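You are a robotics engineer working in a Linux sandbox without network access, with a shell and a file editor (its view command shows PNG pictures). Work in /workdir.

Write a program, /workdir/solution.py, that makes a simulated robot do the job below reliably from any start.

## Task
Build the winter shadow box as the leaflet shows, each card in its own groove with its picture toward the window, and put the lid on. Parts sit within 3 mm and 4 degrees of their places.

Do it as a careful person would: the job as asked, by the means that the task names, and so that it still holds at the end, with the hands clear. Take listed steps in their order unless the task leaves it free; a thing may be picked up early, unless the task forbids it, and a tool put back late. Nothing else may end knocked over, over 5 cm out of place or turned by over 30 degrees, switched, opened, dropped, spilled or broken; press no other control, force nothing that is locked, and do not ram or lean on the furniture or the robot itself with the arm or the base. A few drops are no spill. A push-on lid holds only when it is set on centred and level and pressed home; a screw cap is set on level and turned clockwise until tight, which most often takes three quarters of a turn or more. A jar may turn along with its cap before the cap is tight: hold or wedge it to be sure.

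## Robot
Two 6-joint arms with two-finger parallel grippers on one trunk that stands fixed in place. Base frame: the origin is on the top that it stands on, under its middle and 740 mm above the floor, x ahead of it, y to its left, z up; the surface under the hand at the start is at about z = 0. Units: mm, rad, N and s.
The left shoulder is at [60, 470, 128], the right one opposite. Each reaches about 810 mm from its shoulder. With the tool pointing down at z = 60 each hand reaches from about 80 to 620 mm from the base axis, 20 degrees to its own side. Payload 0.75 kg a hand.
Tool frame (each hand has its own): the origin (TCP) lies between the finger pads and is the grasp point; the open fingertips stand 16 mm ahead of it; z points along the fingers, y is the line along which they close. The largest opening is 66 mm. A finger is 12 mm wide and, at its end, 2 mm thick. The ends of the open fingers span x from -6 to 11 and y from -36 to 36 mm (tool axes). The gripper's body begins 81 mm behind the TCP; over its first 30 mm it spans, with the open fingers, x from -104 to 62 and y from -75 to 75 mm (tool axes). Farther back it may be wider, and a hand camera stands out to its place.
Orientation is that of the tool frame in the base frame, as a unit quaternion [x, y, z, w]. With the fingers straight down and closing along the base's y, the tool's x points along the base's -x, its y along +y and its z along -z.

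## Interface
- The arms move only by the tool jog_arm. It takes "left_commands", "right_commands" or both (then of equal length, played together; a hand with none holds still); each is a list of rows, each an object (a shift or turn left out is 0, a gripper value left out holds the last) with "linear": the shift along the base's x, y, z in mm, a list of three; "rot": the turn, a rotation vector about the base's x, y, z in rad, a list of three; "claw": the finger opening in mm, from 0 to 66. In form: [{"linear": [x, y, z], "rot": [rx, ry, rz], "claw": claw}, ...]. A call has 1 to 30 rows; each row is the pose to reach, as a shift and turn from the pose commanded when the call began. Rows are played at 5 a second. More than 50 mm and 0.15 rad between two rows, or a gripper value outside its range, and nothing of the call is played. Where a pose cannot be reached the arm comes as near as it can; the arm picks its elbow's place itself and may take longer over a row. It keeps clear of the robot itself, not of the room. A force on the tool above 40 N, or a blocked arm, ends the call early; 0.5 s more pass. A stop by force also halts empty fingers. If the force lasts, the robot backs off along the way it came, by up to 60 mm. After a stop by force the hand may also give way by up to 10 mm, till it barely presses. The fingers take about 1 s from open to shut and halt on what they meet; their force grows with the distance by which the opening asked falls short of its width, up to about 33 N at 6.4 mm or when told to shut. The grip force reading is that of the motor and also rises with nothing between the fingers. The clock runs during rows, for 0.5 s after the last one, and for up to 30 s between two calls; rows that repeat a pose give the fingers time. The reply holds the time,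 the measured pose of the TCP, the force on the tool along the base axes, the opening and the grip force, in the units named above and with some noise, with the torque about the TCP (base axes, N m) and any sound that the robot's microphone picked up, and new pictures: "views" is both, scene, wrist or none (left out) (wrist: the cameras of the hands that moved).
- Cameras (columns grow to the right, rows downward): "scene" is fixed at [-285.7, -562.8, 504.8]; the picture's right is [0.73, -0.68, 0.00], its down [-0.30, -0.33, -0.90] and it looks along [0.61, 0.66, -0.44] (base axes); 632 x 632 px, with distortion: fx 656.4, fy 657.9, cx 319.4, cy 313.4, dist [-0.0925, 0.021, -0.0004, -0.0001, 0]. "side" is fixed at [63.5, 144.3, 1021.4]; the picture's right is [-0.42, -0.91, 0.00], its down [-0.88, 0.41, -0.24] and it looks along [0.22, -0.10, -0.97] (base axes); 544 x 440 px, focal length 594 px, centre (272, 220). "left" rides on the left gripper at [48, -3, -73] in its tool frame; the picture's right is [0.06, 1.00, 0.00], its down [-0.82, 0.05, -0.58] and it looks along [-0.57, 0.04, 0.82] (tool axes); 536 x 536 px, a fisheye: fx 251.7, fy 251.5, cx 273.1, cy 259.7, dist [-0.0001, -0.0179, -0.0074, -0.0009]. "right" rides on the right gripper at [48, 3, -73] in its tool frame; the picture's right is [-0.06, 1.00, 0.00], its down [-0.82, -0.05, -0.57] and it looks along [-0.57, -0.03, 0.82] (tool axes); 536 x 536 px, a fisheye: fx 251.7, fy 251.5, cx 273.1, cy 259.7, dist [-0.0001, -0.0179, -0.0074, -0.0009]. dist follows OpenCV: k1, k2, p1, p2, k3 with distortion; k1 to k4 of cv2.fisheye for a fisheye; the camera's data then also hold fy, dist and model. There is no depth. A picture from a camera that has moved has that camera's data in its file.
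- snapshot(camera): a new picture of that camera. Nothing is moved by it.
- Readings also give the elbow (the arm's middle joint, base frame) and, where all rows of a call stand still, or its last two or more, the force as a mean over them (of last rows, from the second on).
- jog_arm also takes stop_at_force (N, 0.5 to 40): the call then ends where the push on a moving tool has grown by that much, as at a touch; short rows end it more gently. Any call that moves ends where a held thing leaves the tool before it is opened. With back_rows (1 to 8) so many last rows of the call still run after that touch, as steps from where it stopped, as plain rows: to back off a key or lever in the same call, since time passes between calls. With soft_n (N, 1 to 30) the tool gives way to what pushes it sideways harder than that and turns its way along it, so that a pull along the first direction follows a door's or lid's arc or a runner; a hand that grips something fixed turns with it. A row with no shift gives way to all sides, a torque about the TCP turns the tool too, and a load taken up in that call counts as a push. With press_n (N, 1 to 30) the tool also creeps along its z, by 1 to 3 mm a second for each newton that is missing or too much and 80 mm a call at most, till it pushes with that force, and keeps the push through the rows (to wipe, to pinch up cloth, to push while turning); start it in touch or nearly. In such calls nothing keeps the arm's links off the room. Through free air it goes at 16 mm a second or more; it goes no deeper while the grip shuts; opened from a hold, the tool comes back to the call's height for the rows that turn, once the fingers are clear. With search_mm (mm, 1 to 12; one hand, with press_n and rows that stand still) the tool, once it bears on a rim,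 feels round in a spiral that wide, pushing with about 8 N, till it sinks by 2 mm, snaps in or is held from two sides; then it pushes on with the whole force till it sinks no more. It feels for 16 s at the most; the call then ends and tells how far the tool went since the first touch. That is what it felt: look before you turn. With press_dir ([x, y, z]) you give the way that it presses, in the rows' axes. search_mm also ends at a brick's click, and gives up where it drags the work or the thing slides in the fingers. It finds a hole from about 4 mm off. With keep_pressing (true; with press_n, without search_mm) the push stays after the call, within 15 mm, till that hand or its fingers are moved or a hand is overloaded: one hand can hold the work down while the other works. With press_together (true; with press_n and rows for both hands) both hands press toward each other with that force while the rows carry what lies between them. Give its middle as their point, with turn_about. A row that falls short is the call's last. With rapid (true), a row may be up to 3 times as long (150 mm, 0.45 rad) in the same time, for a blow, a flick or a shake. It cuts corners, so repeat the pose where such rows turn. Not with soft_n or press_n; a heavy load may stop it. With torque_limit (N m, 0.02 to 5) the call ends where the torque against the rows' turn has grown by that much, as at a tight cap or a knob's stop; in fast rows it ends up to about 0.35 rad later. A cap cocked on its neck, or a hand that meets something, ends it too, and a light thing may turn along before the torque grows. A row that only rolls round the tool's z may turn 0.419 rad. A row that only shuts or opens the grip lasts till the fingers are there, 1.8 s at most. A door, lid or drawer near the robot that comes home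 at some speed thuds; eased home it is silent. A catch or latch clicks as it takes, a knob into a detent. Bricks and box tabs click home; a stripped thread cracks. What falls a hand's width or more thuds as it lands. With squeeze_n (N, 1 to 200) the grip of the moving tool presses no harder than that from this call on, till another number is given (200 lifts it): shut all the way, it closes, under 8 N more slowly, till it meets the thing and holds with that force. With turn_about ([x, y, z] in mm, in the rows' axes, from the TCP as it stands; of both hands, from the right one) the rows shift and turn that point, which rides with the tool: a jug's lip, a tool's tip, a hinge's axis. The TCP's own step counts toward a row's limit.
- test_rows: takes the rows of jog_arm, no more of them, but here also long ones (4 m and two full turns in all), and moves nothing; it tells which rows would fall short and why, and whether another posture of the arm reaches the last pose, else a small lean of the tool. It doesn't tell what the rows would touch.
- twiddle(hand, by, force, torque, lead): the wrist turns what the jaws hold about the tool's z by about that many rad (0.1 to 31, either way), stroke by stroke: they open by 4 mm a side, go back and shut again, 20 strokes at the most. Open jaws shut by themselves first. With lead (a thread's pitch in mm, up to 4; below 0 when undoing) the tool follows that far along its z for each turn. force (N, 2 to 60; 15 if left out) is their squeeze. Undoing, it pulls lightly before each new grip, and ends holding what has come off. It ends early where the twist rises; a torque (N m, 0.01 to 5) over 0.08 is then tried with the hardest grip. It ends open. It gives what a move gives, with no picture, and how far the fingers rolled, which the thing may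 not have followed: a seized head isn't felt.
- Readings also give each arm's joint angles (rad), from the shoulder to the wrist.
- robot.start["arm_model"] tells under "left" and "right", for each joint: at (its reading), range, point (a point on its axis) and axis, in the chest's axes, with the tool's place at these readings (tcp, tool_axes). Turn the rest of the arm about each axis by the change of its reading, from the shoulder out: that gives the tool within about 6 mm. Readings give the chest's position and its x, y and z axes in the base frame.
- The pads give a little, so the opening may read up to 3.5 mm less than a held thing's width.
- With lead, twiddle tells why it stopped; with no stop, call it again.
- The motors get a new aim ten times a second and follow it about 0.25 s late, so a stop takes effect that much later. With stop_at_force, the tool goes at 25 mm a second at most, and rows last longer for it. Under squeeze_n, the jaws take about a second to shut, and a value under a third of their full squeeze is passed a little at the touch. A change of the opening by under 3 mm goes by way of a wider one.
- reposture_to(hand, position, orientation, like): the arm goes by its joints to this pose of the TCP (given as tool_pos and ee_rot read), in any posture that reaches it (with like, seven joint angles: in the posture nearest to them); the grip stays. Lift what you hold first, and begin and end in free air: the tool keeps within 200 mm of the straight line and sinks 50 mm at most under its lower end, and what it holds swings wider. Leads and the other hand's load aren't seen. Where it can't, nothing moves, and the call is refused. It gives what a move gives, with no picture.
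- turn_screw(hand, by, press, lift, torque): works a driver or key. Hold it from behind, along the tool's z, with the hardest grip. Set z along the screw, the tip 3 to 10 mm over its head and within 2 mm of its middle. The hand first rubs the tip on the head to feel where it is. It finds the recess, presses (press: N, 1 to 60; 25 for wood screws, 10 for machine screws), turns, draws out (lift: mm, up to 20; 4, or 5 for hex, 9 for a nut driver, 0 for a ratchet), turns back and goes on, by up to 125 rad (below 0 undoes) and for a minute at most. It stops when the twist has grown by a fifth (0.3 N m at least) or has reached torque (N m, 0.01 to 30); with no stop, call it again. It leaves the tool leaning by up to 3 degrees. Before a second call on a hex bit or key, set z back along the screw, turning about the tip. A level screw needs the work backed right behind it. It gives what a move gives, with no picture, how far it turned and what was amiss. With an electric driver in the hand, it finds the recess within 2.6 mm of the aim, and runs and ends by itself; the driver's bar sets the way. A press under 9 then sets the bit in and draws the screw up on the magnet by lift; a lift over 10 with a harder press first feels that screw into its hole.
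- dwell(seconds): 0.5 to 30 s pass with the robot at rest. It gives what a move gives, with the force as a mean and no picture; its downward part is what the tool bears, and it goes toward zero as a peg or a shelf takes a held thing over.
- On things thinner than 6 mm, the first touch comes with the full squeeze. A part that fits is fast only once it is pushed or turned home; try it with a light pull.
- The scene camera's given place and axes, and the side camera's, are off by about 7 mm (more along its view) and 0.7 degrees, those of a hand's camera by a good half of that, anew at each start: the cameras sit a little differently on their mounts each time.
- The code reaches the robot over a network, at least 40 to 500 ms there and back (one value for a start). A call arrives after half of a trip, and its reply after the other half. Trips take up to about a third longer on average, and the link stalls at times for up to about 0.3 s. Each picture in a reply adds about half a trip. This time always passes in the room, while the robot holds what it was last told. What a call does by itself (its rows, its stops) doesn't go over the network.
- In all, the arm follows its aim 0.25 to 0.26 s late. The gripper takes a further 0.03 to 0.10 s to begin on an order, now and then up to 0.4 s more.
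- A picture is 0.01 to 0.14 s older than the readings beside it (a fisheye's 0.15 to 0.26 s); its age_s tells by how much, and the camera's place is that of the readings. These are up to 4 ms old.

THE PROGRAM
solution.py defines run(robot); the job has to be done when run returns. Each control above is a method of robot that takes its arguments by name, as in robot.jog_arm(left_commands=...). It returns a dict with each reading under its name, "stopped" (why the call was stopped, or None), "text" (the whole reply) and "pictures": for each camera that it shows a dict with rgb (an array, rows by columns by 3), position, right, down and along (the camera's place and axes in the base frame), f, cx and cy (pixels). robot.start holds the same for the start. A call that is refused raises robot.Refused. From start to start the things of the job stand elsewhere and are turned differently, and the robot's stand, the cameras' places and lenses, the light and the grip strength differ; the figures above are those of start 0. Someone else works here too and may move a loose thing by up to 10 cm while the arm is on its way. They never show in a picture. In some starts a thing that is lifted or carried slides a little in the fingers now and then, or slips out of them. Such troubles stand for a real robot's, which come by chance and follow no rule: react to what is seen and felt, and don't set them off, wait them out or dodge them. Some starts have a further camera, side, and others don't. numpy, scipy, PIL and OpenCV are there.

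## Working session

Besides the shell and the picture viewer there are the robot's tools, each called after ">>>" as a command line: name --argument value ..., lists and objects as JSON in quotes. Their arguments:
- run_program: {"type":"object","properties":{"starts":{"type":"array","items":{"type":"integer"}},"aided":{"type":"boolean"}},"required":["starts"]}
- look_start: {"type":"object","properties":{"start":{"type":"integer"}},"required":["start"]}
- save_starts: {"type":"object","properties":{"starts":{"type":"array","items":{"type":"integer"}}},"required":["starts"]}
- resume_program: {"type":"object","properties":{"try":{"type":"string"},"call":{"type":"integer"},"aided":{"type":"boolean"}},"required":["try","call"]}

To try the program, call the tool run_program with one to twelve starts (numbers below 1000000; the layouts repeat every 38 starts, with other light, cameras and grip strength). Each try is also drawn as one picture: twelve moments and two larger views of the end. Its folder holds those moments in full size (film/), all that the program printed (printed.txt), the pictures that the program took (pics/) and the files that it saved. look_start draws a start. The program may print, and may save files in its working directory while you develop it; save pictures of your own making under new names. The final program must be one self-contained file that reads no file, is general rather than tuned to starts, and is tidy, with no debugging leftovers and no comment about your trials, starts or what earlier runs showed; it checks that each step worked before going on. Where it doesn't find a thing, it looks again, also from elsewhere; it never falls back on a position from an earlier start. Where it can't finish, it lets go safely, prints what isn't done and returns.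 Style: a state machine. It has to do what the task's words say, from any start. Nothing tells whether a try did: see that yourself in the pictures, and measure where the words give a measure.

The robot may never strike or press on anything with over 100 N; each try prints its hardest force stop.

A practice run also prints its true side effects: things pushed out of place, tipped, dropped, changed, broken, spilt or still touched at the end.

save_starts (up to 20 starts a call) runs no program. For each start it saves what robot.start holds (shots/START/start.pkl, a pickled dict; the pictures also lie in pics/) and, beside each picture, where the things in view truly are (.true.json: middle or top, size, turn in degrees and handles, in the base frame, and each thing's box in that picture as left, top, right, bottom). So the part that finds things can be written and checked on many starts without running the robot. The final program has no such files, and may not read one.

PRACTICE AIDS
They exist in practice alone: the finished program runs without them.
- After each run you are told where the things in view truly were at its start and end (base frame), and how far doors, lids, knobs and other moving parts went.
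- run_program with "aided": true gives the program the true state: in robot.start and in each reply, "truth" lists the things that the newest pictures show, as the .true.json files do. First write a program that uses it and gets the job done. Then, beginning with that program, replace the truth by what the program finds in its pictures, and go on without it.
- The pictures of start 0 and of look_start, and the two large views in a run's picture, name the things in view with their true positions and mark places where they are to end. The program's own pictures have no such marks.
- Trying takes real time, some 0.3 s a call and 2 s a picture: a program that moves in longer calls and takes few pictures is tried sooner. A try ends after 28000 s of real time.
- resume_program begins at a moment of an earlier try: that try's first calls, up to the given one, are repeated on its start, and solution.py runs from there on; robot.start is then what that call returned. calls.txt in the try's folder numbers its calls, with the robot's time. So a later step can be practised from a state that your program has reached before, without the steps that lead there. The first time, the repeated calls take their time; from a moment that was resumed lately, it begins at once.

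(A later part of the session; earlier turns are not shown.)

>>> run_program --starts '[100,76,77,78,79,80,81,82,83,84,85,86]'

```text
start 100: the program ran to its end; ended at 600 s after 296 calls; force stops 0; side effects: none; picture: runs/028_start100/film.png
truly, at the start (base frame, mm): shadow box case middle [87.0, 138.0, 65.0], turned 173.0 degrees; foil card middle [380.0, 173.0, 61.0], turned -60.0 degrees; sky card middle [352.0, -73.0, 61.0], turned -72.0 degrees; mountain card middle [276.0, 113.0, 61.0], turned -60.0 degrees; forest card middle [428.0, -48.0, 61.0], turned -72.0 degrees; village card middle [346.0, 153.0, 61.0], turned -60.0 degrees; snowman card middle [314.0, -85.0, 61.0], turned -72.0 degrees; tree card middle [390.0, -61.0, 61.0], turned -72.0 degrees; arch card middle [311.0, 133.0, 61.0], turned -60.0 degrees; shadow box lid middle [370.0, -251.0, 17.0], turned 2.0 degrees; slotted rack middle [370.0, -67.0, 10.0], turned -72.0 degrees; slotted rack middle [330.0, 144.0, 10.0], turned -60.0 degrees; leaflet middle [576.0, 95.0, 131.0], turned -90.0 degrees; lock bar middle [337.0, -374.0, 10.0], turned -90.0 degrees; letter u block middle [222.0, -381.0, 12.0], turned -93.0 degrees; letter e block middle [376.0, -442.0, 12.0], turned -87.0 degrees
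truly, at the end (base frame, mm): shadow box case middle [88.0, 139.0, 65.0], turned 173.0 degrees; foil card middle [83.0, 101.0, 73.0], turned 173.0 degrees; sky card middle [85.0, 112.0, 73.0], turned 173.0 degrees; mountain card middle [86.0, 122.0, 73.0], turned 173.0 degrees; forest card middle [88.0, 133.0, 73.0], turned 173.0 degrees; village card middle [89.0, 144.0, 73.0], turned 173.0 degrees; snowman card middle [91.0, 154.0, 73.0], turned 173.0 degrees; tree card middle [92.0, 166.0, 73.0], turned 173.0 degrees; arch card middle [93.0, 177.0, 73.0], turned 173.0 degrees; shadow box lid middle [89.0, 139.0, 143.0], turned 173.0 degrees; letter i block middle [220.0, -504.0, 12.0], turned -90.0 degrees; letter e block middle [301.0, -500.0, 12.0], turned -92.0 degrees; letter r block middle [222.0, -443.0, 12.0], turned -97.0 degrees; spacing block middle [297.0, -443.0, 9.0], turned -95.0 degrees; letter u block middle [222.0, -381.0, 12.0], turned -93.0 degrees; letter h block middle [377.0, -501.0, 12.0], turned -91.0 degrees
The shadow box is built and closed.

start 76: the program ran to its end; ended at 695 s after 313 calls; force stops 0; side effects: none; picture: runs/028_start76/film.png
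truly, at the start (base frame, mm): shadow box case middle [263.0, 97.0, 67.0], turned 82.0 degrees; foil card middle [344.0, 322.0, 61.0], turned -82.0 degrees; sky card middle [284.0, -89.0, 61.0], turned -90.0 degrees; mountain card middle [225.0, 306.0, 61.0], turned -82.0 degrees; forest card middle [364.0, -89.0, 61.0], turned -90.0 degrees; village card middle [304.0, 317.0, 61.0], turned -82.0 degrees; snowman card middle [244.0, -89.0, 61.0], turned -90.0 degrees; tree card middle [324.0, -89.0, 61.0], turned -90.0 degrees; arch card middle [265.0, 311.0, 61.0], turned -82.0 degrees; shadow box lid middle [180.0, -256.0, 17.0], turned 16.0 degrees; slotted rack middle [303.0, -89.0, 10.0], turned -90.0 degrees; slotted rack middle [286.0, 314.0, 10.0], turned -82.0 degrees; leaflet middle [558.0, 19.0, 131.0], turned -92.0 degrees; lock bar middle [337.0, -374.0, 10.0], turned -90.0 degrees; letter u block middle [222.0, -381.0, 12.0], turned -93.0 degrees; letter e block middle [376.0, -442.0, 12.0], turned -87.0 degrees
truly, at the end (base frame, mm): shadow box case middle [299.0, 103.0, 67.0], turned 1.0 degrees; foil card middle [298.0, 142.0, 75.0], turned 1.0 degrees; sky card middle [298.0, 130.0, 75.0], turned 1.0 degrees; mountain card middle [298.0, 119.0, 75.0], turned 1.0 degrees; forest card middle [298.0, 108.0, 75.0], turned 1.0 degrees; village card middle [299.0, 98.0, 75.0], turned 1.0 degrees; snowman card middle [299.0, 86.0, 75.0], turned 1.0 degrees; tree card middle [190.0, -13.0, 12.0], turned 79.0 degrees; arch card middle [265.0, 311.0, 61.0], turned -82.0 degrees; shadow box lid middle [180.0, -256.0, 17.0], turned 16.0 degrees; letter i block middle [220.0, -504.0, 12.0], turned -90.0 degrees; letter e block middle [302.0, -500.0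, 12.0], turned -92.0 degrees; letter r block middle [222.0, -443.0, 12.0], turned -97.0 degrees; spacing block middle [297.0, -443.0, 9.0], turned -95.0 degrees; letter u block middle [222.0, -381.0, 12.0], turned -93.0 degrees; letter h block middle [377.0, -501.0, 12.0], turned -91.0 degrees
setback: the case is not where it was
setback: the tree card slipped out
setback: the tree card does not stand where it can be taken again
Not done: the tree card, the arch card, the lid

start 77: the program ran to its end; ended at 684 s after 336 calls; force stops 0; side effects: none; picture: runs/028_start77/film.png
truly, at the start (base frame, mm): shadow box case middle [293.0, 112.0, 67.0], turned 172.0 degrees; foil card middle [232.0, 294.0, 61.0], turned -80.0 degrees; sky card middle [210.0, -74.0, 61.0], turned -96.0 degrees; mountain card middle [113.0, 273.0, 61.0], turned -80.0 degrees; forest card middle [289.0, -82.0, 61.0], turned -96.0 degrees; village card middle [192.0, 287.0, 61.0], turned -80.0 degrees; snowman card middle [170.0, -70.0, 61.0], turned -96.0 degrees; tree card middle [250.0, -78.0, 61.0], turned -96.0 degrees; arch card middle [153.0, 280.0, 61.0], turned -80.0 degrees; shadow box lid middle [338.0, -264.0, 17.0], turned 90.0 degrees; slotted rack middle [228.0, -76.0, 10.0], turned -96.0 degrees; slotted rack middle [174.0, 284.0, 10.0], turned -80.0 degrees; leaflet middle [565.0, 126.0, 131.0], turned -86.0 degrees; lock bar middle [337.0, -374.0, 10.0], turned -90.0 degrees; letter u block middle [222.0, -381.0, 12.0], turned -93.0 degrees; letter e block middle [376.0, -442.0, 12.0], turned -87.0 degrees
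truly, at the end (base frame, mm): shadow box case middle [296.0, 113.0, 67.0], turned 169.0 degrees; foil card middle [289.0, 75.0, 75.0], turned 169.0 degrees; sky card middle [291.0, 86.0, 75.0], turned 169.0 degrees; mountain card middle [293.0, 97.0, 75.0], turned 169.0 degrees; forest card middle [295.0, 107.0, 75.0], turned 169.0 degrees; village card middle [296.0, 118.0, 75.0], turned 169.0 degrees; snowman card middle [299.0, 129.0, 75.0], turned 169.0 degrees; tree card middle [301.0, 140.0, 75.0], turned 169.0 degrees; arch card middle [303.0, 151.0, 75.0], turned 169.0 degrees; shadow box lid middle [295.0, 113.0, 145.0], turned 169.0 degrees; letter i block middle [220.0, -504.0, 12.0], turned -90.0 degrees; letter e block middle [302.0, -500.0, 12.0], turned -92.0 degrees; letter r block middle [222.0, -443.0, 12.0], turned -97.0 degrees; spacing block middle [297.0, -443.0, 9.0], turned -95.0 degrees; letter u block middle [222.0, -381.0, 12.0], turned -93.0 degrees; letter h block middle [377.0, -501.0, 12.0], turned -91.0 degrees
setback: the lid does not go into the case
The shadow box is built and closed.

start 78: the program ran to its end; ended at 616 s after 330 calls; force stops 0; side effects: none; picture: runs/028_start78/film.png
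truly, at the start (base frame, mm): shadow box case middle [254.0, 87.0, 67.0], turned -87.0 degrees; foil card middle [375.0, 286.0, 61.0], turned -120.0 degrees; sky card middle [264.0, -87.0, 61.0], turned -90.0 degrees; mountain card middle [271.0, 346.0, 61.0], turned -120.0 degrees; forest card middle [344.0, -87.0, 61.0], turned -90.0 degrees; village card middle [340.0, 306.0, 61.0], turned -120.0 degrees; snowman card middle [224.0, -87.0, 61.0], turned -90.0 degrees; tree card middle [304.0, -87.0, 61.0], turned -90.0 degrees; arch card middle [306.0, 326.0, 61.0], turned -120.0 degrees; shadow box lid middle [350.0, -259.0, 17.0], turned -7.0 degrees; slotted rack middle [282.0, -87.0, 10.0], turned -90.0 degrees; slotted rack middle [324.0, 315.0, 10.0], turned -120.0 degrees; leaflet middle [555.0, 26.0, 131.0], turned -93.0 degrees; lock bar middle [337.0, -374.0, 10.0], turned -90.0 degrees; letter u block middle [222.0, -381.0, 12.0], turned -93.0 degrees; letter e block middle [376.0, -442.0, 12.0], turned -87.0 degrees
truly, at the end (base frame, mm): shadow box case middle [255.0, 87.0, 67.0], turned -87.0 degrees; foil card middle [294.0, 90.0, 75.0], turned -87.0 degrees; sky card middle [283.0, 89.0, 75.0], turned -87.0 degrees; mountain card middle [272.0, 88.0, 75.0], turned -87.0 degrees; forest card middle [260.0, 88.0, 75.0], turned -87.0 degrees; village card middle [250.0, 88.0, 75.0], turned -87.0 degrees; snowman card middle [239.0, 87.0, 75.0], turned -87.0 degrees; tree card middle [228.0, 86.0, 75.0], turned -87.0 degrees; arch card middle [217.0, 86.0, 75.0], turned -87.0 degrees; shadow box lid middle [255.0, 87.0, 145.0], turned 93.0 degrees; letter i block middle [220.0, -504.0, 12.0], turned -90.0 degrees; letter e block middle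 [302.0, -500.0, 12.0], turned -92.0 degrees; letter r block middle [222.0, -443.0, 12.0], turned -97.0 degrees; spacing block middle [297.0, -443.0, 9.0], turned -95.0 degrees; letter h block middle [377.0, -501.0, 12.0], turned -91.0 degrees; letter u block middle [222.0, -381.0, 12.0], turned -93.0 degrees
The shadow box is built and closed.

start 79: the program ran to its end; ended at 617 s after 323 calls; force stops 0; side effects: none; picture: runs/028_start79/film.png
truly, at the start (base frame, mm): shadow box case middle [399.0, 145.0, 67.0], turned 21.0 degrees; foil card middle [294.0, 331.0, 61.0], turned -105.0 degrees; sky card middle [272.0, -26.0, 61.0], turned -90.0 degrees; mountain card middle [178.0, 362.0, 61.0], turned -105.0 degrees; forest card middle [352.0, -26.0, 61.0], turned -90.0 degrees; village card middle [255.0, 341.0, 61.0], turned -105.0 degrees; snowman card middle [232.0, -27.0, 61.0], turned -90.0 degrees; tree card middle [312.0, -26.0, 61.0], turned -90.0 degrees; arch card middle [216.0, 351.0, 61.0], turned -105.0 degrees; shadow box lid middle [335.0, -210.0, 17.0], turned -105.0 degrees; slotted rack middle [291.0, -26.0, 10.0], turned -90.0 degrees; slotted rack middle [237.0, 346.0, 10.0], turned -105.0 degrees; leaflet middle [626.0, 70.0, 131.0], turned -90.0 degrees; lock bar middle [387.0, -324.0, 10.0], turned -90.0 degrees; letter u block middle [272.0, -331.0, 12.0], turned -93.0 degrees; spacing block middle [347.0, -393.0, 9.0], turned -95.0 degrees
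truly, at the end (base frame, mm): shadow box case middle [398.0, 144.0, 67.0], turned 21.0 degrees; foil card middle [385.0, 180.0, 75.0], turned 21.0 degrees; sky card middle [388.0, 170.0, 75.0], turned 21.0 degrees; mountain card middle [393.0, 160.0, 75.0], turned 21.0 degrees; forest card middle [397.0, 150.0, 75.0], turned 21.0 degrees; village card middle [400.0, 139.0, 75.0], turned 21.0 degrees; snowman card middle [404.0, 129.0, 75.0], turned 21.0 degrees; tree card middle [408.0, 118.0, 75.0], turned 21.0 degrees; arch card middle [412.0, 108.0, 75.0], turned 21.0 degrees; shadow box lid middle [399.0, 144.0, 145.0], turned 21.0 degrees; letter i block middle [270.0, -454.0, 12.0], turned -90.0 degrees; letter r block middle [272.0, -393.0, 12.0], turned -97.0 degrees; letter e block middle [352.0, -450.0, 12.0], turned -92.0 degrees; steel chase middle [312.0, -610.0, 8.0], turned -90.0 degrees; spacing block middle [347.0, -393.0, 9.0], turned -95.0 degrees; slotted rack middle [237.0, 346.0, 10.0], turned -105.0 degrees
The shadow box is built and closed.

start 80: the program ran to its end; ended at 694 s after 306 calls; force stops 0; side effects: none; picture: runs/028_start80/film.png
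truly, at the start (base frame, mm): shadow box case middle [219.0, 98.0, 67.0], turned -93.0 degrees; foil card middle [347.0, 288.0, 61.0], turned -120.0 degrees; sky card middle [263.0, -84.0, 61.0], turned -87.0 degrees; mountain card middle [243.0, 348.0, 61.0], turned -120.0 degrees; forest card middle [342.0, -79.0, 61.0], turned -87.0 degrees; village card middle [312.0, 308.0, 61.0], turned -120.0 degrees; snowman card middle [223.0, -86.0, 61.0], turned -87.0 degrees; tree card middle [303.0, -82.0, 61.0], turned -87.0 degrees; arch card middle [277.0, 328.0, 61.0], turned -120.0 degrees; shadow box lid middle [334.0, -257.0, 17.0], turned 166.0 degrees; slotted rack middle [296.0, 317.0, 10.0], turned -120.0 degrees; slotted rack middle [281.0, -83.0, 10.0], turned -87.0 degrees; leaflet middle [559.0, 91.0, 131.0], turned -89.0 degrees; lock bar middle [337.0, -374.0, 10.0], turned -90.0 degrees; letter u block middle [222.0, -381.0, 12.0], turned -93.0 degrees
truly, at the end (base frame, mm): shadow box case middle [228.0, 100.0, 67.0], turned -93.0 degrees; foil card middle [267.0, 98.0, 75.0], turned -93.0 degrees; sky card middle [225.0, 108.0, 74.0], turned 177.0 degrees; mountain card middle [239.0, 340.0, 67.0], turned -120.0 degrees; forest card middle [341.0, -79.0, 61.0], turned -87.0 degrees; village card middle [312.0, 306.0, 61.0], turned -120.0 degrees; snowman card middle [223.0, -86.0, 61.0], turned -87.0 degrees; tree card middle [303.0, -82.0, 61.0], turned -87.0 degrees; arch card middle [275.0, 327.0, 61.0], turned -120.0 degrees; shadow box lid middle [334.0, -257.0, 17.0], turned 166.0 degrees; letter i block middle [220.0, -504.0, 12.0], turned -90.0 degrees; letter e block middle [301.0, -500.0, 12.0], turned -92.0 degrees; letter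 r block middle [222.0, -443.0, 12.0], turned -97.0 degrees; spacing block middle [297.0, -443.0, 9.0], turned -95.0 degrees; letter u block middle [222.0, -381.0, 12.0], turned -93.0 degrees; letter h block middle [377.0, -501.0, 12.0], turned -91.0 degrees
setback: cannot make out the card in the other hand
setback: cannot make out the card in the other hand
setback: cannot make out the card in the other hand
setback: cannot make out the card in the other hand
setback: cannot make out the card in the other hand
setback: cannot make out the card in the other hand
setback: cannot make out the card in the other hand
setback: cannot make out the card in the other hand
setback: cannot make out the card in the other hand
setback: cannot make out the card in the other hand
setback: cannot make out the card in the other hand
Not done: the mountain card, the forest card, the village card, the snowman card, the tree card, the arch card, the lid

start 81: the program ran to its end; ended at 665 s after 318 calls; force stops 0; side effects: none; picture: runs/028_start81/film.png
truly, at the start (base frame, mm): shadow box case middle [215.0, 97.0, 67.0], turned 24.0 degrees; foil card middle [258.0, 292.0, 61.0], turned -113.0 degrees; sky card middle [264.0, -80.0, 61.0], turned -85.0 degrees; mountain card middle [147.0, 339.0, 61.0], turned -113.0 degrees; forest card middle [343.0, -72.0, 61.0], turned -85.0 degrees; village card middle [221.0, 308.0, 61.0], turned -113.0 degrees; snowman card middle [224.0, -83.0, 61.0], turned -85.0 degrees; tree card middle [304.0, -76.0, 61.0], turned -85.0 degrees; arch card middle [184.0, 324.0, 61.0], turned -113.0 degrees; shadow box lid middle [81.0, -142.0, 15.0], turned 160.0 degrees; slotted rack middle [282.0, -78.0, 10.0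], turned -85.0 degrees; leaflet middle [556.0, 9.0, 131.0], turned -93.0 degrees; slotted rack middle [204.0, 315.0, 10.0], turned -113.0 degrees; lock bar middle [337.0, -374.0, 10.0], turned -90.0 degrees; letter u block middle [222.0, -381.0, 12.0], turned -93.0 degrees; letter e block middle [376.0, -442.0, 12.0], turned -87.0 degrees
truly, at the end (base frame, mm): shadow box case middle [216.0, 97.0, 67.0], turned 23.0 degrees; foil card middle [201.0, 132.0, 75.0], turned 23.0 degrees; sky card middle [205.0, 122.0, 75.0], turned 23.0 degrees; mountain card middle [209.0, 112.0, 75.0], turned 23.0 degrees; forest card middle [213.0, 102.0, 75.0], turned 23.0 degrees; village card middle [218.0, 92.0, 75.0], turned 23.0 degrees; snowman card middle [222.0, 81.0, 75.0], turned 23.0 degrees; tree card middle [226.0, 72.0, 75.0], turned 23.0 degrees; arch card middle [230.0, 62.0, 75.0], turned 23.0 degrees; shadow box lid middle [216.0, 97.0, 145.0], turned -157.0 degrees; letter i block middle [220.0, -504.0, 12.0], turned -90.0 degrees; letter e block middle [302.0, -500.0, 12.0], turned -92.0 degrees; letter r block middle [222.0, -443.0, 12.0], turned -97.0 degrees; spacing block middle [297.0, -443.0, 9.0], turned -95.0 degrees; letter u block middle [222.0, -381.0, 12.0], turned -93.0 degrees; letter h block middle [377.0, -501.0, 12.0], turned -91.0 degrees
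The shadow box is built and closed.

start 82: the program ran to its end; ended at 772 s after 373 calls; force stops 0; side effects: none; picture: runs/028_start82/film.png
truly, at the start (base frame, mm): shadow box case middle [393.0, 146.0, 67.0], turned -95.0 degrees; foil card middle [365.0, 365.0, 61.0], turned -81.0 degrees; sky card middle [192.0, 78.0, 60.0], turned -101.0 degrees; mountain card middle [247.0, 346.0, 61.0], turned -81.0 degrees; forest card middle [271.0, 62.0, 62.0], turned -101.0 degrees; village card middle [326.0, 359.0, 61.0], turned -81.0 degrees; snowman card middle [153.0, 86.0, 59.0], turned -101.0 degrees; tree card middle [231.0, 70.0, 61.0], turned -101.0 degrees; arch card middle [286.0, 353.0, 61.0], turned -81.0 degrees; shadow box lid middle [216.0, -111.0, 17.0], turned 13.0 degrees; letter i block middle [270.0, -454.0, 12.0], turned -90.0 degrees; letter e block middle [351.0, -450.0, 12.0], turned -92.0 degrees; letter r block middle [272.0, -393.0, 12.0], turned -97.0 degrees; spacing block middle [347.0, -393.0, 9.0], turned -95.0 degrees; slotted rack middle [308.0, 356.0, 10.0], turned -81.0 degrees; letter h block middle [427.0, -451.0, 12.0], turned -91.0 degrees
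truly, at the end (base frame, mm): shadow box case middle [365.0, 59.0, 67.0], turned -95.0 degrees; foil card middle [403.0, 55.0, 75.0], turned -95.0 degrees; sky card middle [393.0, 56.0, 75.0], turned -95.0 degrees; mountain card middle [382.0, 57.0, 75.0], turned -95.0 degrees; forest card middle [370.0, 58.0, 75.0], turned -95.0 degrees; village card middle [359.0, 59.0, 75.0], turned -95.0 degrees; snowman card middle [348.0, 60.0, 75.0], turned -95.0 degrees; tree card middle [338.0, 61.0, 75.0], turned -95.0 degrees; arch card middle [327.0, 63.0, 75.0], turned -95.0 degrees; shadow box lid middle [365.0, 59.0, 145.0], turned 85.0 degrees; letter i block middle [270.0, -454.0, 12.0], turned -90.0 degrees; letter r block middle [272.0, -393.0, 12.0], turned -97.0 degrees; letter e block middle [351.0, -450.0, 12.0], turned -92.0 degrees; steel chase middle [312.0, -610.0, 8.0], turned -90.0 degrees; spacing block middle [347.0, -393.0, 9.0], turned -95.0 degrees; slotted rack middle [306.0, 356.0, 10.0], turned -81.0 degrees
setback: the case is not where it was
The shadow box is built and closed.

start 83: the program ran to its end; ended at 682 s after 332 calls; force stops 0; side effects: none; picture: runs/028_start83/film.png
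truly, at the start (base frame, mm): shadow box case middle [411.0, 141.0, 67.0], turned 103.0 degrees; foil card middle [290.0, 309.0, 61.0], turned -80.0 degrees; sky card middle [190.0, 94.0, 60.0], turned -112.0 degrees; mountain card middle [172.0, 288.0, 61.0], turned -80.0 degrees; forest card middle [265.0, 63.0, 61.0], turned -112.0 degrees; village card middle [251.0, 302.0, 61.0], turned -80.0 degrees; snowman card middle [153.0, 109.0, 59.0], turned -112.0 degrees; tree card middle [227.0, 79.0, 61.0], turned -112.0 degrees; arch card middle [211.0, 295.0, 61.0], turned -80.0 degrees; shadow box lid middle [293.0, -194.0, 17.0], turned -46.0 degrees; letter i block middle [270.0, -454.0, 12.0], turned -90.0 degrees; letter e block middle [351.0, -450.0, 12.0], turned -92.0 degrees; slotted rack middle [232.0, 299.0, 10.0], turned -80.0 degrees; letter r block middle [272.0, -393.0, 12.0], turned -97.0 degrees; spacing block middle [347.0, -393.0, 9.0], turned -95.0 degrees; letter h block middle [427.0, -451.0, 12.0], turned -91.0 degrees
truly, at the end (base frame, mm): shadow box case middle [413.0, 143.0, 67.0], turned 102.0 degrees; foil card middle [376.0, 134.0, 75.0], turned 102.0 degrees; sky card middle [386.0, 136.0, 75.0], turned 102.0 degrees; mountain card middle [397.0, 139.0, 75.0], turned 102.0 degrees; forest card middle [408.0, 141.0, 75.0], turned 102.0 degrees; village card middle [449.0, 296.0, 1.0], turned 90.0 degrees; snowman card middle [153.0, 110.0, 59.0], turned -112.0 degrees; tree card middle [227.0, 79.0, 61.0], turned -112.0 degrees; arch card middle [211.0, 295.0, 61.0], turned -80.0 degrees; shadow box lid middle [293.0, -194.0, 17.0], turned -46.0 degrees; letter i block middle [270.0, -454.0, 12.0], turned -90.0 degrees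; letter r block middle [272.0, -393.0, 12.0], turned -97.0 degrees; letter e block middle [351.0, -450.0, 12.0], turned -92.0 degrees; steel chase middle [312.0, -610.0, 8.0], turned -90.0 degrees; spacing block middle [347.0, -393.0, 9.0], turned -95.0 degrees; letter u block middle [272.0, -331.0, 12.0], turned -93.0 degrees
setback: the second hand missed the card
setback: the second hand missed the card
setback: the case is not where it was
setback: the case is not where it was
setback: the case is not where it was
setback: the case is not where it was
setback: the case is not where it was
setback: the case is not where it was
setback: the case is not where it was
Not done: the village card, the snowman card, the tree card, the arch card, the lid

start 84: the program ran to its end; ended at 894 s after 415 calls; force stops 0; side effects: none; picture: runs/028_start84/film.png
truly, at the start (base frame, mm): shadow box case middle [211.0, 98.0, 67.0], turned 106.0 degrees; foil card middle [349.0, 293.0, 61.0], turned -102.0 degrees; sky card middle [212.0, -95.0, 61.0], turned -86.0 degrees; mountain card middle [232.0, 318.0, 61.0], turned -102.0 degrees; forest card middle [292.0, -90.0, 61.0], turned -86.0 degrees; village card middle [310.0, 301.0, 61.0], turned -102.0 degrees; snowman card middle [172.0, -98.0, 61.0], turned -86.0 degrees; tree card middle [252.0, -93.0, 61.0], turned -86.0 degrees; arch card middle [271.0, 310.0, 61.0], turned -102.0 degrees; shadow box lid middle [268.0, -260.0, 17.0], turned -17.0 degrees; slotted rack middle [231.0, -94.0, 10.0], turned -86.0 degrees; slotted rack middle [292.0, 305.0, 10.0], turned -102.0 degrees; leaflet middle [556.0, 171.0, 131.0], turned -88.0 degrees; lock bar middle [337.0, -374.0, 10.0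], turned -90.0 degrees; letter u block middle [222.0, -381.0, 12.0], turned -93.0 degrees; letter e block middle [376.0, -442.0, 12.0], turned -87.0 degrees
truly, at the end (base frame, mm): shadow box case middle [213.0, 98.0, 67.0], turned 105.0 degrees; foil card middle [176.0, 88.0, 75.0], turned 105.0 degrees; sky card middle [186.0, 90.0, 75.0], turned 105.0 degrees; mountain card middle [196.0, 93.0, 75.0], turned 105.0 degrees; forest card middle [207.0, 96.0, 75.0], turned 105.0 degrees; village card middle [218.0, 99.0, 75.0], turned 105.0 degrees; snowman card middle [229.0, 102.0, 75.0], turned 105.0 degrees; tree card middle [239.0, 105.0, 75.0], turned 105.0 degrees; arch card middle [250.0, 108.0, 75.0], turned 105.0 degrees; shadow box lid middle [213.0, 98.0, 145.0], turned -75.0 degrees; letter i block middle [220.0, -504.0, 12.0], turned -90.0 degrees; letter e block middle [301.0, -500.0, 12.0], turned -92.0 degrees; letter r block middle [222.0, -443.0, 12.0], turned -97.0 degrees; spacing block middle [297.0, -443.0, 9.0], turned -95.0 degrees; letter h block middle [377.0, -501.0, 12.0], turned -91.0 degrees; letter u block middle [222.0, -381.0, 12.0], turned -93.0 degrees
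The shadow box is built and closed.

start 85: the program ran to its end; ended at 576 s after 306 calls; force stops 0; side effects: none; picture: runs/028_start85/film.png
truly, at the start (base frame, mm): shadow box case middle [199.0, 93.0, 67.0], turned -56.0 degrees; foil card middle [261.0, 315.0, 61.0], turned -74.0 degrees; sky card middle [247.0, -95.0, 61.0], turned -89.0 degrees; mountain card middle [146.0, 281.0, 61.0], turned -74.0 degrees; forest card middle [327.0, -94.0, 61.0], turned -89.0 degrees; village card middle [222.0, 304.0, 61.0], turned -74.0 degrees; snowman card middle [207.0, -95.0, 61.0], turned -89.0 degrees; tree card middle [287.0, -94.0, 61.0], turned -89.0 degrees; arch card middle [184.0, 293.0, 61.0], turned -74.0 degrees; shadow box lid middle [123.0, -255.0, 16.0], turned -1.0 degrees; slotted rack middle [265.0, -95.0, 10.0], turned -89.0 degrees; slotted rack middle [205.0, 299.0, 10.0], turned -74.0 degrees; leaflet middle [581.0, 84.0, 131.0], turned -91.0 degrees; lock bar middle [337.0, -374.0, 10.0], turned -90.0 degrees; letter u block middle [222.0, -381.0, 12.0], turned -93.0 degrees; spacing block middle [297.0, -443.0, 9.0], turned -95.0 degrees
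truly, at the end (base frame, mm): shadow box case middle [199.0, 94.0, 67.0], turned -56.0 degrees; foil card middle [231.0, 115.0, 75.0], turned -56.0 degrees; sky card middle [222.0, 109.0, 75.0], turned -56.0 degrees; mountain card middle [213.0, 103.0, 75.0], turned -56.0 degrees; forest card middle [203.0, 97.0, 75.0], turned -56.0 degrees; village card middle [194.0, 90.0, 75.0], turned -56.0 degrees; snowman card middle [185.0, 85.0, 75.0], turned -56.0 degrees; tree card middle [175.0, 79.0, 75.0], turned -56.0 degrees; arch card middle [166.0, 73.0, 75.0], turned -56.0 degrees; shadow box lid middle [198.0, 93.0, 145.0], turned 124.0 degrees; letter i block middle [220.0, -504.0, 12.0], turned -90.0 degrees; letter e block middle [301.0, -500.0, 12.0], turned -92.0 degrees; letter r block middle [222.0, -443.0, 12.0], turned -97.0 degrees; spacing block middle [297.0, -443.0, 9.0], turned -95.0 degrees; letter u block middle [222.0, -381.0, 12.0], turned -93.0 degrees; letter h block middle [377.0, -501.0, 12.0], turned -91.0 degrees
The shadow box is built and closed.

start 86: the program ran to its end; ended at 811 s after 358 calls; force stops 0; side effects: none; picture: runs/028_start86/film.png
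truly, at the start (base frame, mm): shadow box case middle [97.0, 150.0, 66.0], turned -37.0 degrees; foil card middle [358.0, 341.0, 61.0], turned -70.0 degrees; sky card middle [302.0, 0.0, 61.0], turned -112.0 degrees; mountain card middle [245.0, 300.0, 61.0], turned -70.0 degrees; forest card middle [376.0, -30.0, 61.0], turned -112.0 degrees; village card middle [320.0, 327.0, 61.0], turned -70.0 degrees; snowman card middle [265.0, 15.0, 61.0], turned -112.0 degrees; tree card middle [339.0, -15.0, 61.0], turned -112.0 degrees; arch card middle [282.0, 314.0, 61.0], turned -70.0 degrees; shadow box lid middle [446.0, -215.0, 17.0], turned 11.0 degrees; slotted rack middle [303.0, 321.0, 10.0], turned -70.0 degrees; letter e block middle [301.0, -450.0, 12.0], turned -92.0 degrees; letter h block middle [377.0, -451.0, 12.0], turned -91.0 degrees; letter i block middle [220.0, -454.0, 12.0], turned -90.0 degrees; spacing block middle [297.0, -393.0, 9.0], turned -95.0 degrees; letter e block middle [376.0, -392.0, 12.0], turned -87.0 degrees
truly, at the end (base frame, mm): shadow box case middle [161.0, 104.0, 66.0], turned -48.0 degrees; foil card middle [190.0, 130.0, 74.0], turned -48.0 degrees; sky card middle [182.0, 123.0, 74.0], turned -48.0 degrees; mountain card middle [173.0, 115.0, 74.0], turned -48.0 degrees; forest card middle [166.0, 109.0, 74.0], turned -48.0 degrees; village card middle [157.0, 101.0, 74.0], turned -48.0 degrees; snowman card middle [149.0, 94.0, 74.0], turned -48.0 degrees; tree card middle [140.0, 86.0, 74.0], turned -48.0 degrees; arch card middle [133.0, 79.0, 74.0], turned -48.0 degrees; shadow box lid middle [161.0, 105.0, 144.0], turned 132.0 degrees; letter i block middle [220.0, -454.0, 12.0], turned -90.0 degrees; letter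 e block middle [301.0, -450.0, 12.0], turned -92.0 degrees; letter r block middle [222.0, -393.0, 12.0], turned -97.0 degrees; steel chase middle [262.0, -610.0, 8.0], turned -90.0 degrees; spacing block middle [297.0, -393.0, 9.0], turned -95.0 degrees; letter h block middle [377.0, -451.0, 12.0], turned -91.0 degrees
setback: the case is not where it was
The shadow box is built and closed.
```

View /workdir/runs/028_start80/film.png

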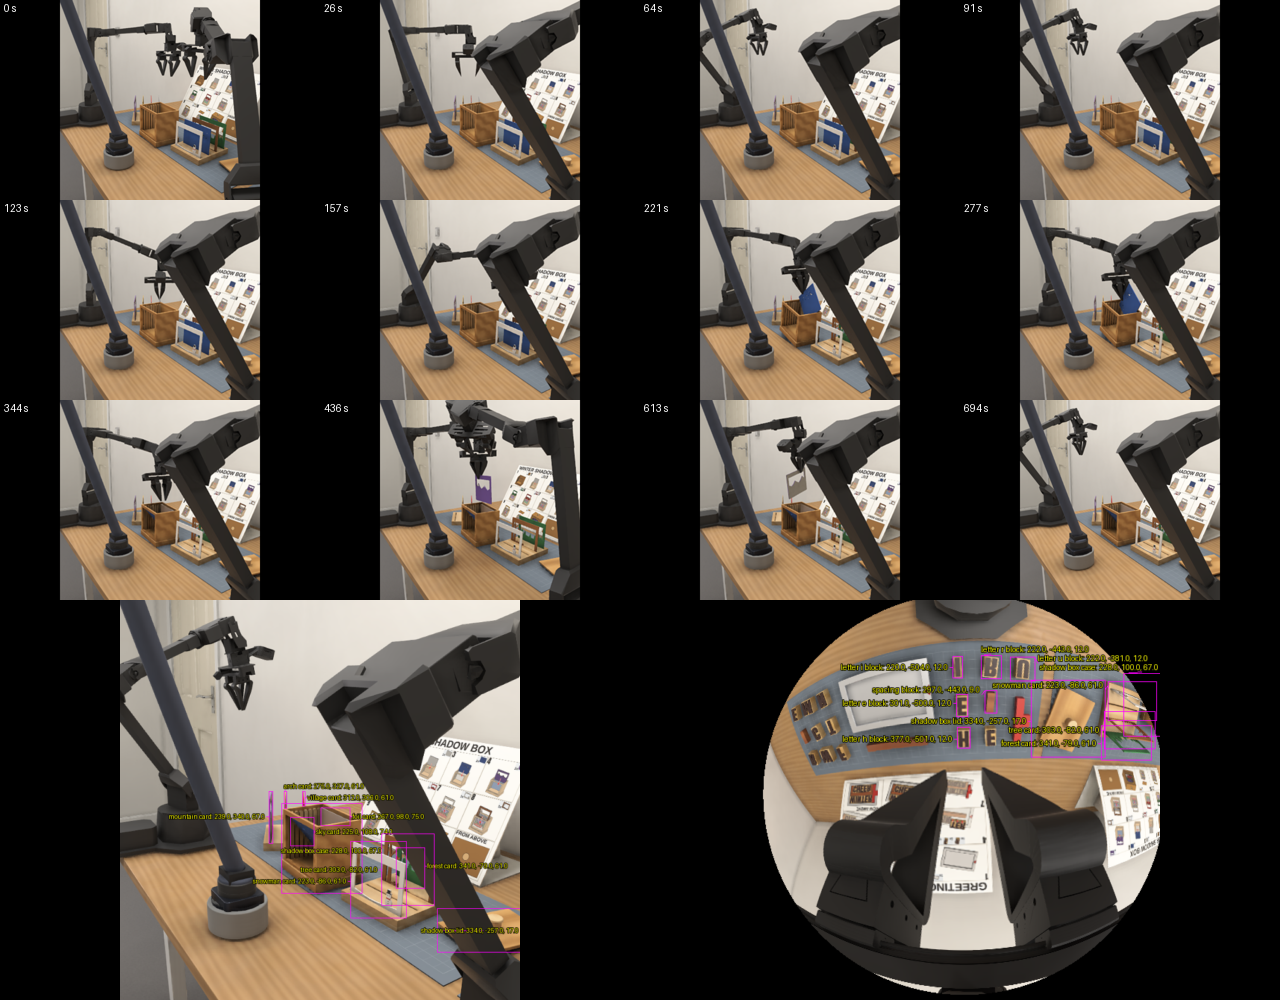

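```bash
cd /workdir && ls runs/028_start80 runs/028_start80/pics | head -150; sed -n 1,12p runs/028_start80/calls.txt | cut -c1-300; sed -n 1400,1760p solution.py
```

```text
runs/028_start80:
calls.txt
film
film.png
pics
printed.txt
solution.py

runs/028_start80/pics:
000_left.json
000_left.png
000_right.json
000_right.png
000_scene.json
000_scene.png
000_side.json
000_side.png
002_left.json
002_left.png
004_right.json
004_right.png
009_left.json
009_left.png
011_left.json
011_left.png
014_left.json
014_left.png
017_left.json
017_left.png
019_left.json
019_left.png
022_left.json
022_left.png
024_left.json
024_left.png
028_left.json
028_left.png
032_right.json
032_right.png
035_right.json
035_right.png
039_left.json
039_left.png
042_left.json
042_left.png
045_left.json
045_left.png
048_left.json
048_left.png
053_right.json
053_right.png
055_right.json
055_right.png
061_left.json
061_left.png
063_left.json
063_left.png
071_left.json
071_left.png
073_left.json
073_left.png
077_left.json
077_left.png
079_left.json
079_left.png
087_left.json
087_left.png
090_left.json
090_left.png
092_left.json
092_left.png
099_left.json
099_left.png
103_right.json
103_right.png
105_right.json
105_right.png
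107_left.json
107_left.png
110_left.json
110_left.png
113_left.json
113_left.png
118_left.json
118_left.png
129_left.json
129_left.png
131_left.json
131_left.png
139_right.json
139_right.png
141_right.json
141_right.png
144_right.json
144_right.png
147_left.json
147_left.png
149_left.json
149_left.png
153_left.json
153_left.png
159_left.json
159_left.png
161_left.json
161_left.png
169_right.json
169_right.png
172_right.json
172_right.png
174_right.json
174_right.png
178_left.json
178_left.png
180_left.json
180_left.png
185_left.json
185_left.png
195_left.json
195_left.png
197_left.json
197_left.png
205_left.json
205_left.png
207_left.json
207_left.png
209_left.json
209_left.png
215_left.json
215_left.png
218_left.json
218_left.png
221_left.json
221_left.png
223_left.json
223_left.png
227_left.json
227_left.png
229_left.json
229_left.png
237_right.json
237_right.png
241_right.json
241_right.png
243_right.json
243_right.png
244_left.json
244_left.png
247_left.json
247_left.png
251_right.json
1 0.9 s reposture_to
2 1.6 s jog_arm
3 2.6 s reposture_to
4 3.4 s jog_arm
5 8.4 s jog_arm
6 13.6 s jog_arm
7 14.4 s jog_arm
8 17.3 s jog_arm
9 18.1 s jog_arm
10 20.0 s jog_arm
11 20.8 s jog_arm
12 25.8 s jog_arm
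            self.reached[key] = arm.solve(tool)
        return self.reached[key]

    def balls(self, arm, tool):
        return arm_balls(arm, self.joints(arm, tool), 18)

    def forearm(self, arm, tool):
        return self.balls(arm, tool)[-4:]

    def can(self, arm, *tools, margin=0.08, bend=0.0):
        """Whether the arm's joints and its body have room with its hand at each of these poses."""
        for tool in tools:
            q = self.joints(arm, tool)
            if (q is None or arm.chain.room(q) < margin or arm.chain.bend(q) < bend
                    or distance_to_boxes(self.balls(arm, tool)[4:], self.obstacles) < 3):
                return False
        return True

    def aloft(self, hold, card, margin=0.08):
        """The tool's pose for a card held high; the card is dipped as far as the wrist needs."""
        tools = (dipped(card, hold.grip.end, dip) @ grip_pose(hold.grip) for dip in (4, 15, 25))
        return next((tool for tool in tools if self.can(hold.arm, tool, margin=margin)), None)

    def can_pick(self, hold, slot):
        G = grip_pose(hold.grip)
        return (self.can(hold.arm, slot @ G, raised(slot, hold.grip.depth + HOVER) @ G)
                and self.aloft(hold, raised(slot, 140)) is not None)

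    def can_seat(self, hold, seat, margin=0.08, bend=0.0):
        arm, grip = hold
        G = grip_pose(grip)
        low, high = raised(seat, 4), dipped(raised(seat, 120), grip.end, 4)
        return (-16 < grip.tilt < 36 and 4 < grip.depth < 24 and grip.offset < 58
                and self.can(arm, low @ G, high @ G, margin=margin, bend=bend)
                and self.aloft(hold, raised(seat, 130), margin) is not None)

    def meeting(self, giver, taker):
        """A pose in the air at which one hand can take a card from the other, or None."""
        G, H = grip_pose(giver.grip), grip_pose(taker.grip)
        if giver.arm is taker.arm or hands_apart(giver, taker) < 15:
            return None
        for margin in (0.3, 0.15):
            for dip, y, x, yaw in MEETINGS:
                card = dipped(standing(x, y, yaw * DEG, 168), taker.grip.end, dip)
                if (self.can(giver.arm, card @ G, backed(card @ G, 40), margin=margin)
                        and self.can(taker.arm, card @ H, card @ pose(30 * Z) @ H, margin=margin)
                        and self.side_views(taker, card)
                        and distance_apart(self.forearm(giver.arm, card @ G), self.forearm(taker.arm, card @ H)) > 60):
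                    return card
        return None

    def side_views(self, hold, card):
        """Poses near the grip from which the hand sees the face of a card in the air, the easiest first."""
        tools = (card @ pose((0, aside, 45)) @ grip_pose(hold.grip) for aside in (-90, 90))
        return sorted((tool for tool in tools if self.can(hold.arm, tool)), key=hold.arm.room, reverse=True)

    def holds(self, grips):
        return [Hold(arm, grip) for grip in grips for arm in self.room.arms.values()]

    def chains(self, first, last):
        """Series of holds that lead from one of first to one of last, the shortest first."""
        yield from ([hold] for hold in first if hold in last)
        pairs = [[giver, taker] for taker in last for giver in first]
        pairs.sort(key=lambda pair: -min(hands_apart(*pair), 30))
        yield from (pair for pair in pairs if self.meeting(*pair) is not None)
        for taker in last:
            for middle in self.holds(SIDE_GRIPS):
                if self.meeting(middle, taker) is not None:
                    yield from ([giver, middle, taker] for giver in first if self.meeting(giver, middle) is not None)

    def chain(self, first, seat):
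        """Holds by which a card gets to its seat: few of them, the last with a well bent elbow."""
        for bend, most in ((0.85, 1), (0.7, 1), (0.6, 2), (0, 3)):
            last = [hold for hold in self.holds(TOP_GRIPS) + first if self.can_seat(hold, seat, bend=bend)]
            if most > 1 or set(first) & set(last):
                holds = next(self.chains(first, list(dict.fromkeys(last))), None)
                if holds is not None and len(holds) <= most:
                    return holds
        raise Trouble("no grip takes the card to its groove")

    def lid_move(self, start, goals, arms):
        """An arm, a grip and one of the goals such that the lid can go from start to there; or None."""
        for bend, tilt in grid((0.8, 0.55), (0, 15, 30)):
            choices = []
            for arm in arms:
                for G in (knob_pose(heading, tilt) for heading in np.arange(8) * np.pi / 4):
                    if self.can(arm, start @ G, raised(start, 150 - start[2, 3]) @ G, margin=0.15):
                        choices += [(min(arm.room(start @ G), arm.room(goal @ G)), arm, G, goal) for goal in goals
                                    if self.can(arm, raised(goal, 11) @ G, margin=0.15, bend=bend)
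                                    and self.can(arm, goal @ G, raised(goal, 45) @ G, margin=0.15)]
            if choices:
                return max(choices, key=lambda choice: choice[0])[1:]
        return None


# ------------------------------------------------------------------ the job

SPOTS = [(280, 180), (280, 360), (280, 0), (170, 200), (400, 200), (170, 0), (400, 0), (170, 380), (400, 380)]
ENTRY_TRIES = (0, 0, 0.9, -0.9, 1.7, -1.7)
AIM = np.array([0.8, 0.35, 1.3, 0.8, 0.5, 0.22])
LID_AIM = np.array([0.8, 0.8, 1.0, 0.5, 0.5, 0.4])
MAX_SETBACKS, MAX_INSPECTIONS = 8, 5
Errand = namedtuple("Errand", "arm base place")


class Job:
    """The state machine. A state does one step, checks it, and returns the next state."""

    def __init__(self, robot):
        self.room = Room(robot)
        self.left, self.right = self.room.arms.values()
        self.case, self.lid = self.room.case, self.room.lid
        self.faced, self.stock, self.linked = False, None, False
        self.placed, self.closed = 0, False
        self.taken, self.stray = False, None
        self.holds, self.setter, self.errand = [], None, None
        self.setbacks = self.inspections = self.misses = self.pushes = 0

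    def run(self):
        state = self.wake
        while state != self.finish:
            try:
                state = state()
            except Exception as trouble:
                self.note(trouble)
                state = self.finish if isinstance(trouble, Stuck) or self.setbacks > MAX_SETBACKS else self.recover
        self.finish()

    def note(self, trouble):
        print(f"setback: {trouble}")
        self.setbacks += 1

    @property
    def card(self):
        return list(CARDS)[self.placed]

    def slot(self):
        """Where the card stands: in its slot, or as it was found after a fall."""
        rack, k = self.stock[self.card]
        return rack.pose @ (pose((0, SLOTS[k], SLOT_FLOOR)) if self.stray is None else self.stray)

    def seat(self):
        return self.case.pose @ pose((0, GROOVES[self.placed], FLOOR))

    def choose(self):
        """The state that fits what is known and what is held."""
        if any(thing.pose is None for thing in self.room.things):
            return self.find
        if not self.faced:
            return self.find_window
        if self.stock is None:
            return self.sort_cards
        if not self.linked:
            return self.link_arms
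        if self.holds:
            return self.carry_card
        if self.setter is not None:
            return self.check_card
        if self.placed < len(CARDS):
            return self.find_card if self.taken else self.pick_card
        if self.lid not in self.room.things:
            return self.carry_lid
        return self.check_lid if self.lid_on_case() else self.pick_lid

    def recover(self):
        for arm in (self.left, self.right):
            self.room.rise(arm)
            if not arm.in_step:
                arm.wake()
        return self.choose

    # ---- survey

    def wake(self):
        for arm in (self.left, self.right):
            arm.wake()
            self.room.calibrate_hand(arm)
        return self.choose

    def find(self):
        room = self.room
        for arm, things in ((self.left, [self.case, *room.racks]), (self.right, room.things), (self.left, room.things)):
            wanted = [thing for thing in things if thing.pose is None]
            if wanted and (arm.load is None or self.holds):
                out = 1 if arm is self.left else -1
                room.park(room.other(arm))
                last_seen = [thing.last[:2, 3] for thing in wanted if thing.last is not None]
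                room.scan(arm, last_seen + [(x, out * y) for x, y in SPOTS], wanted)
        missing = [thing.name for thing in room.things if thing.pose is None]
        if missing:
            raise Trouble("cannot find the " + ", the ".join(missing))
        return self.choose

    def find_window(self):
        """Looks at both long sides of the case to tell which has the window."""
        room, arm, votes = self.room, self.left, 0
        room.park(self.right)
        for side in (1, -1):
            yaw = yaw_of(self.case.pose)
            pic = room.view(arm, self.case, 200, [yaw, yaw + np.pi], aside=(0, 110 * side))
            fit = room.measure(arm, self.case, pic)
            turned = assess(pic, self.case.shape, fit.pose @ turn(np.pi * Z), fit.modes, room.blockers(arm, self.case))
            votes += evidence(fit.support) - evidence(turned)
        if abs(votes) < 15:
            raise Trouble("cannot tell the case's window from its back")
        if votes < 0:
            room.belief.turn_round(self.case)
        self.faced = True
        return self.choose

    def sort_cards(self):
        """Tells the cards apart by the colours of their fronts; their backs are grey."""
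        room, arm, misfits = self.room, self.left, []
        room.park(self.right)
        for rack in room.racks:
            if np.sin(yaw_of(rack.pose)) > 0:
                room.belief.turn_round(rack)
            for _ in range(2):
                yaw = yaw_of(rack.pose)
                pic = room.view(arm, rack, 170, [yaw, yaw + np.pi], aside=(0, -125))
                misfit = tone_misfits(pic, rack, room.measure(arm, rack, pic))
                if len(set(misfit.argmin(1))) > 2:
                    break
                room.belief.turn_round(rack)
            misfits.append(misfit)
        misfits = np.vstack(misfits)
        places, cards = linear_sum_assignment(misfits)
        if misfits[places, cards].max() > 0.3:
            raise Trouble("cannot tell the cards apart")
        self.stock = {list(CARDS)[card]: (room.racks[place // 4], place % 4) for place, card in zip(places, cards)}
        return self.choose

    def link_arms(self):
        """Shows the right hand's camera what the left one has measured, so that the two arms agree."""
        room, arm = self.room, self.right
        room.park(self.left)
        for thing in (self.case, min(room.racks, key=lambda rack: rack.pose[1, 3])):
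            goal = room.view_pose(arm, thing, 230)
            if goal is not None:
                room.travel(arm, goal)
                room.measure(arm, thing, arm.picture())
        self.linked = True
        return self.choose

    # ---- cards

    def stocked(self, rack):
        """Which slots of a rack hold cards that have not been touched."""
        untouched = list(CARDS)[self.placed + (self.taken or self.stray is not None):]
        return [any(self.stock[card] == (rack, k) for card in untouched) for k in range(len(SLOTS))]

    def pick_card(self):
        room, plan = self.room, Planner(self.room)
        rack, k = self.stock[self.card]
        others = [(rack.pose, box) for box in rack.shape.boxes]
        holds = [h for h in plan.holds(TOP_GRIPS + SIDE_GRIPS) if plan.can_pick(h, self.slot())
                 and (self.stray is None or fingers_clear(self.slot() @ grip_pose(h.grip), others))]
        holds = plan.chain(holds, self.seat())
        arm, grip = holds[0]
        G, look = grip_pose(grip), room.measure
        room.park(room.other(arm))
        if grip in SIDE_GRIPS:
            room.measure(arm, rack, room.view(arm, rack, 200))
            look = room.track
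        room.travel(arm, self.slot() @ pose((grip.depth + HOVER) * Z) @ G, claw=18)
        look(arm, rack, arm.picture())
        arm.go(self.slot() @ pose((grip.depth + 9) * Z) @ G)
        look(arm, rack, arm.picture())
        card = self.slot() @ pose((0, 0.5 * rack.modes[k], 0))
        arm.go(card @ G, pace=6)
        arm.settle(card, inv(G), (1.5, 2.5, 1.5, 1.2, 0.7, 0.7))
        arm.grip(0)
        if not holds_card(arm):
            arm.grip(18)
            self.taken = self.stray is not None
            raise Trouble(f"missed the {self.card} card")
        arm.load, self.holds, self.taken = Load("card", in_grip(inv(arm.tool()) @ card, inv(G))), holds, True
        arm.load.corner = 0.0 if self.stray is None else np.inf
        rack.shape = rack_shape(self.stocked(rack))
        arm.go(raised(arm.tool(), 20), pace=5, learn=False)
        clear = plan.aloft(holds[0], raised(card, 140), 0.02)
        if clear is None:
            room.rise(arm)
        else:
            arm.go(clear)
        return self.carry_card

    def check_grip(self, arm):
        if not holds_card(arm):
            arm.load, self.holds = None, []
            raise Trouble(f"the {self.card} card slipped out")

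    def find_card(self):
        """Looks for a card that has slipped out. It can be taken again if it still stands in or on its rack."""
        room, (rack, k) = self.room, self.stock[self.card]
        arm, sights = room.viewer(rack, 200, self.left), []
        for x, y in ((0, -60), (0, 60), (50, 0), (-50, 0)):
            goal = room.view_pose(arm, rack, 210, aside=(x, SLOTS[k] + y))
            if goal is not None:
                room.travel(arm, goal, claw=66)
                pic = arm.picture()
                fit = room.measure(arm, rack, pic)
                pic.leave_out(rack.shape.strokes(fit.pose, fit.modes))
                sights.append((pic, fit.pose, room.blockers(arm, None)))
        score, self.stray = fallen_card(sights, self.stocked(rack), k)
        if score < POOR_FIT:
            raise Stuck(f"the {self.card} card does not stand where it can be taken again")
        self.taken = False
        return self.pick_card

    def carry_card(self):
        arm = self.holds[0].arm
        self.check_grip(arm)
        plan, self.setter = Planner(self.room), None
        if len(self.holds) == 1 and not plan.can_seat(self.holds[0], self.seat(), 0.03):
            self.holds = plan.chain(self.holds, self.seat())
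        if len(self.holds) > 1:
            return self.hand_over
        self.room.park(self.room.other(arm))
        self.room.travel(arm, plan.aloft(self.holds[0], raised(self.seat(), 130), 0.03))
        return self.approach_case

    def hand_over(self):
        room, plan = self.room, Planner(self.room)
        (giver, _), (taker, grip) = self.holds[:2]
        G, place = grip_pose(grip), plan.meeting(*self.holds[:2])
        if place is None:
            self.holds = self.holds[:1]
            raise Trouble("the hands cannot meet")
        room.park(taker)
        room.travel(giver, place @ inv(giver.load.pose))
        self.check_grip(giver)
        card = self.see_card(plan.side_views(self.holds[1], giver.tool() @ giver.load.pose), claw=20)
        if hands_apart(Hold(giver, grip_of(in_grip(inv(giver.tool()) @ card, giver.load.pose))), self.holds[1]) < 8:
            self.regard(card)
            return self.carry_card
        taker.go(card @ pose((grip.depth + 18) * Z) @ G)
        taker.go(card @ G, pace=6)
        taker.settle(card, inv(G), (1.2, 1.2, 1.2, 1, 0.6, 0.7))
        taker.grip(0)
        if not holds_card(taker):
            taker.grip(20)
            taker.go(backed(taker.tool(), 40))
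            raise Trouble("the second hand missed the card")
        taker.load = Load("card", in_grip(inv(taker.tool()) @ card, inv(G)))
        self.holds, giver.load = self.holds[1:], None
        giver.grip(16)
        giver.go(backed(giver.tool(), 40))
        return self.carry_card

    def see_card(self, views, claw):
        """The pose of the held card, as the free hand sees it from the first of the views that shows it well."""
        room, holder, fits = self.room, self.holds[0].arm, []
        arm = room.other(holder)
        for goal in views[:3]:
            room.travel(arm, goal, claw)
            pic = arm.picture()
            if len(self.holds) == 1:
                room.track(arm, self.case, pic)
            fits.append(room.load_seen(arm, pic, holder))
            if fits[-1].score > FAIR_FIT:
```

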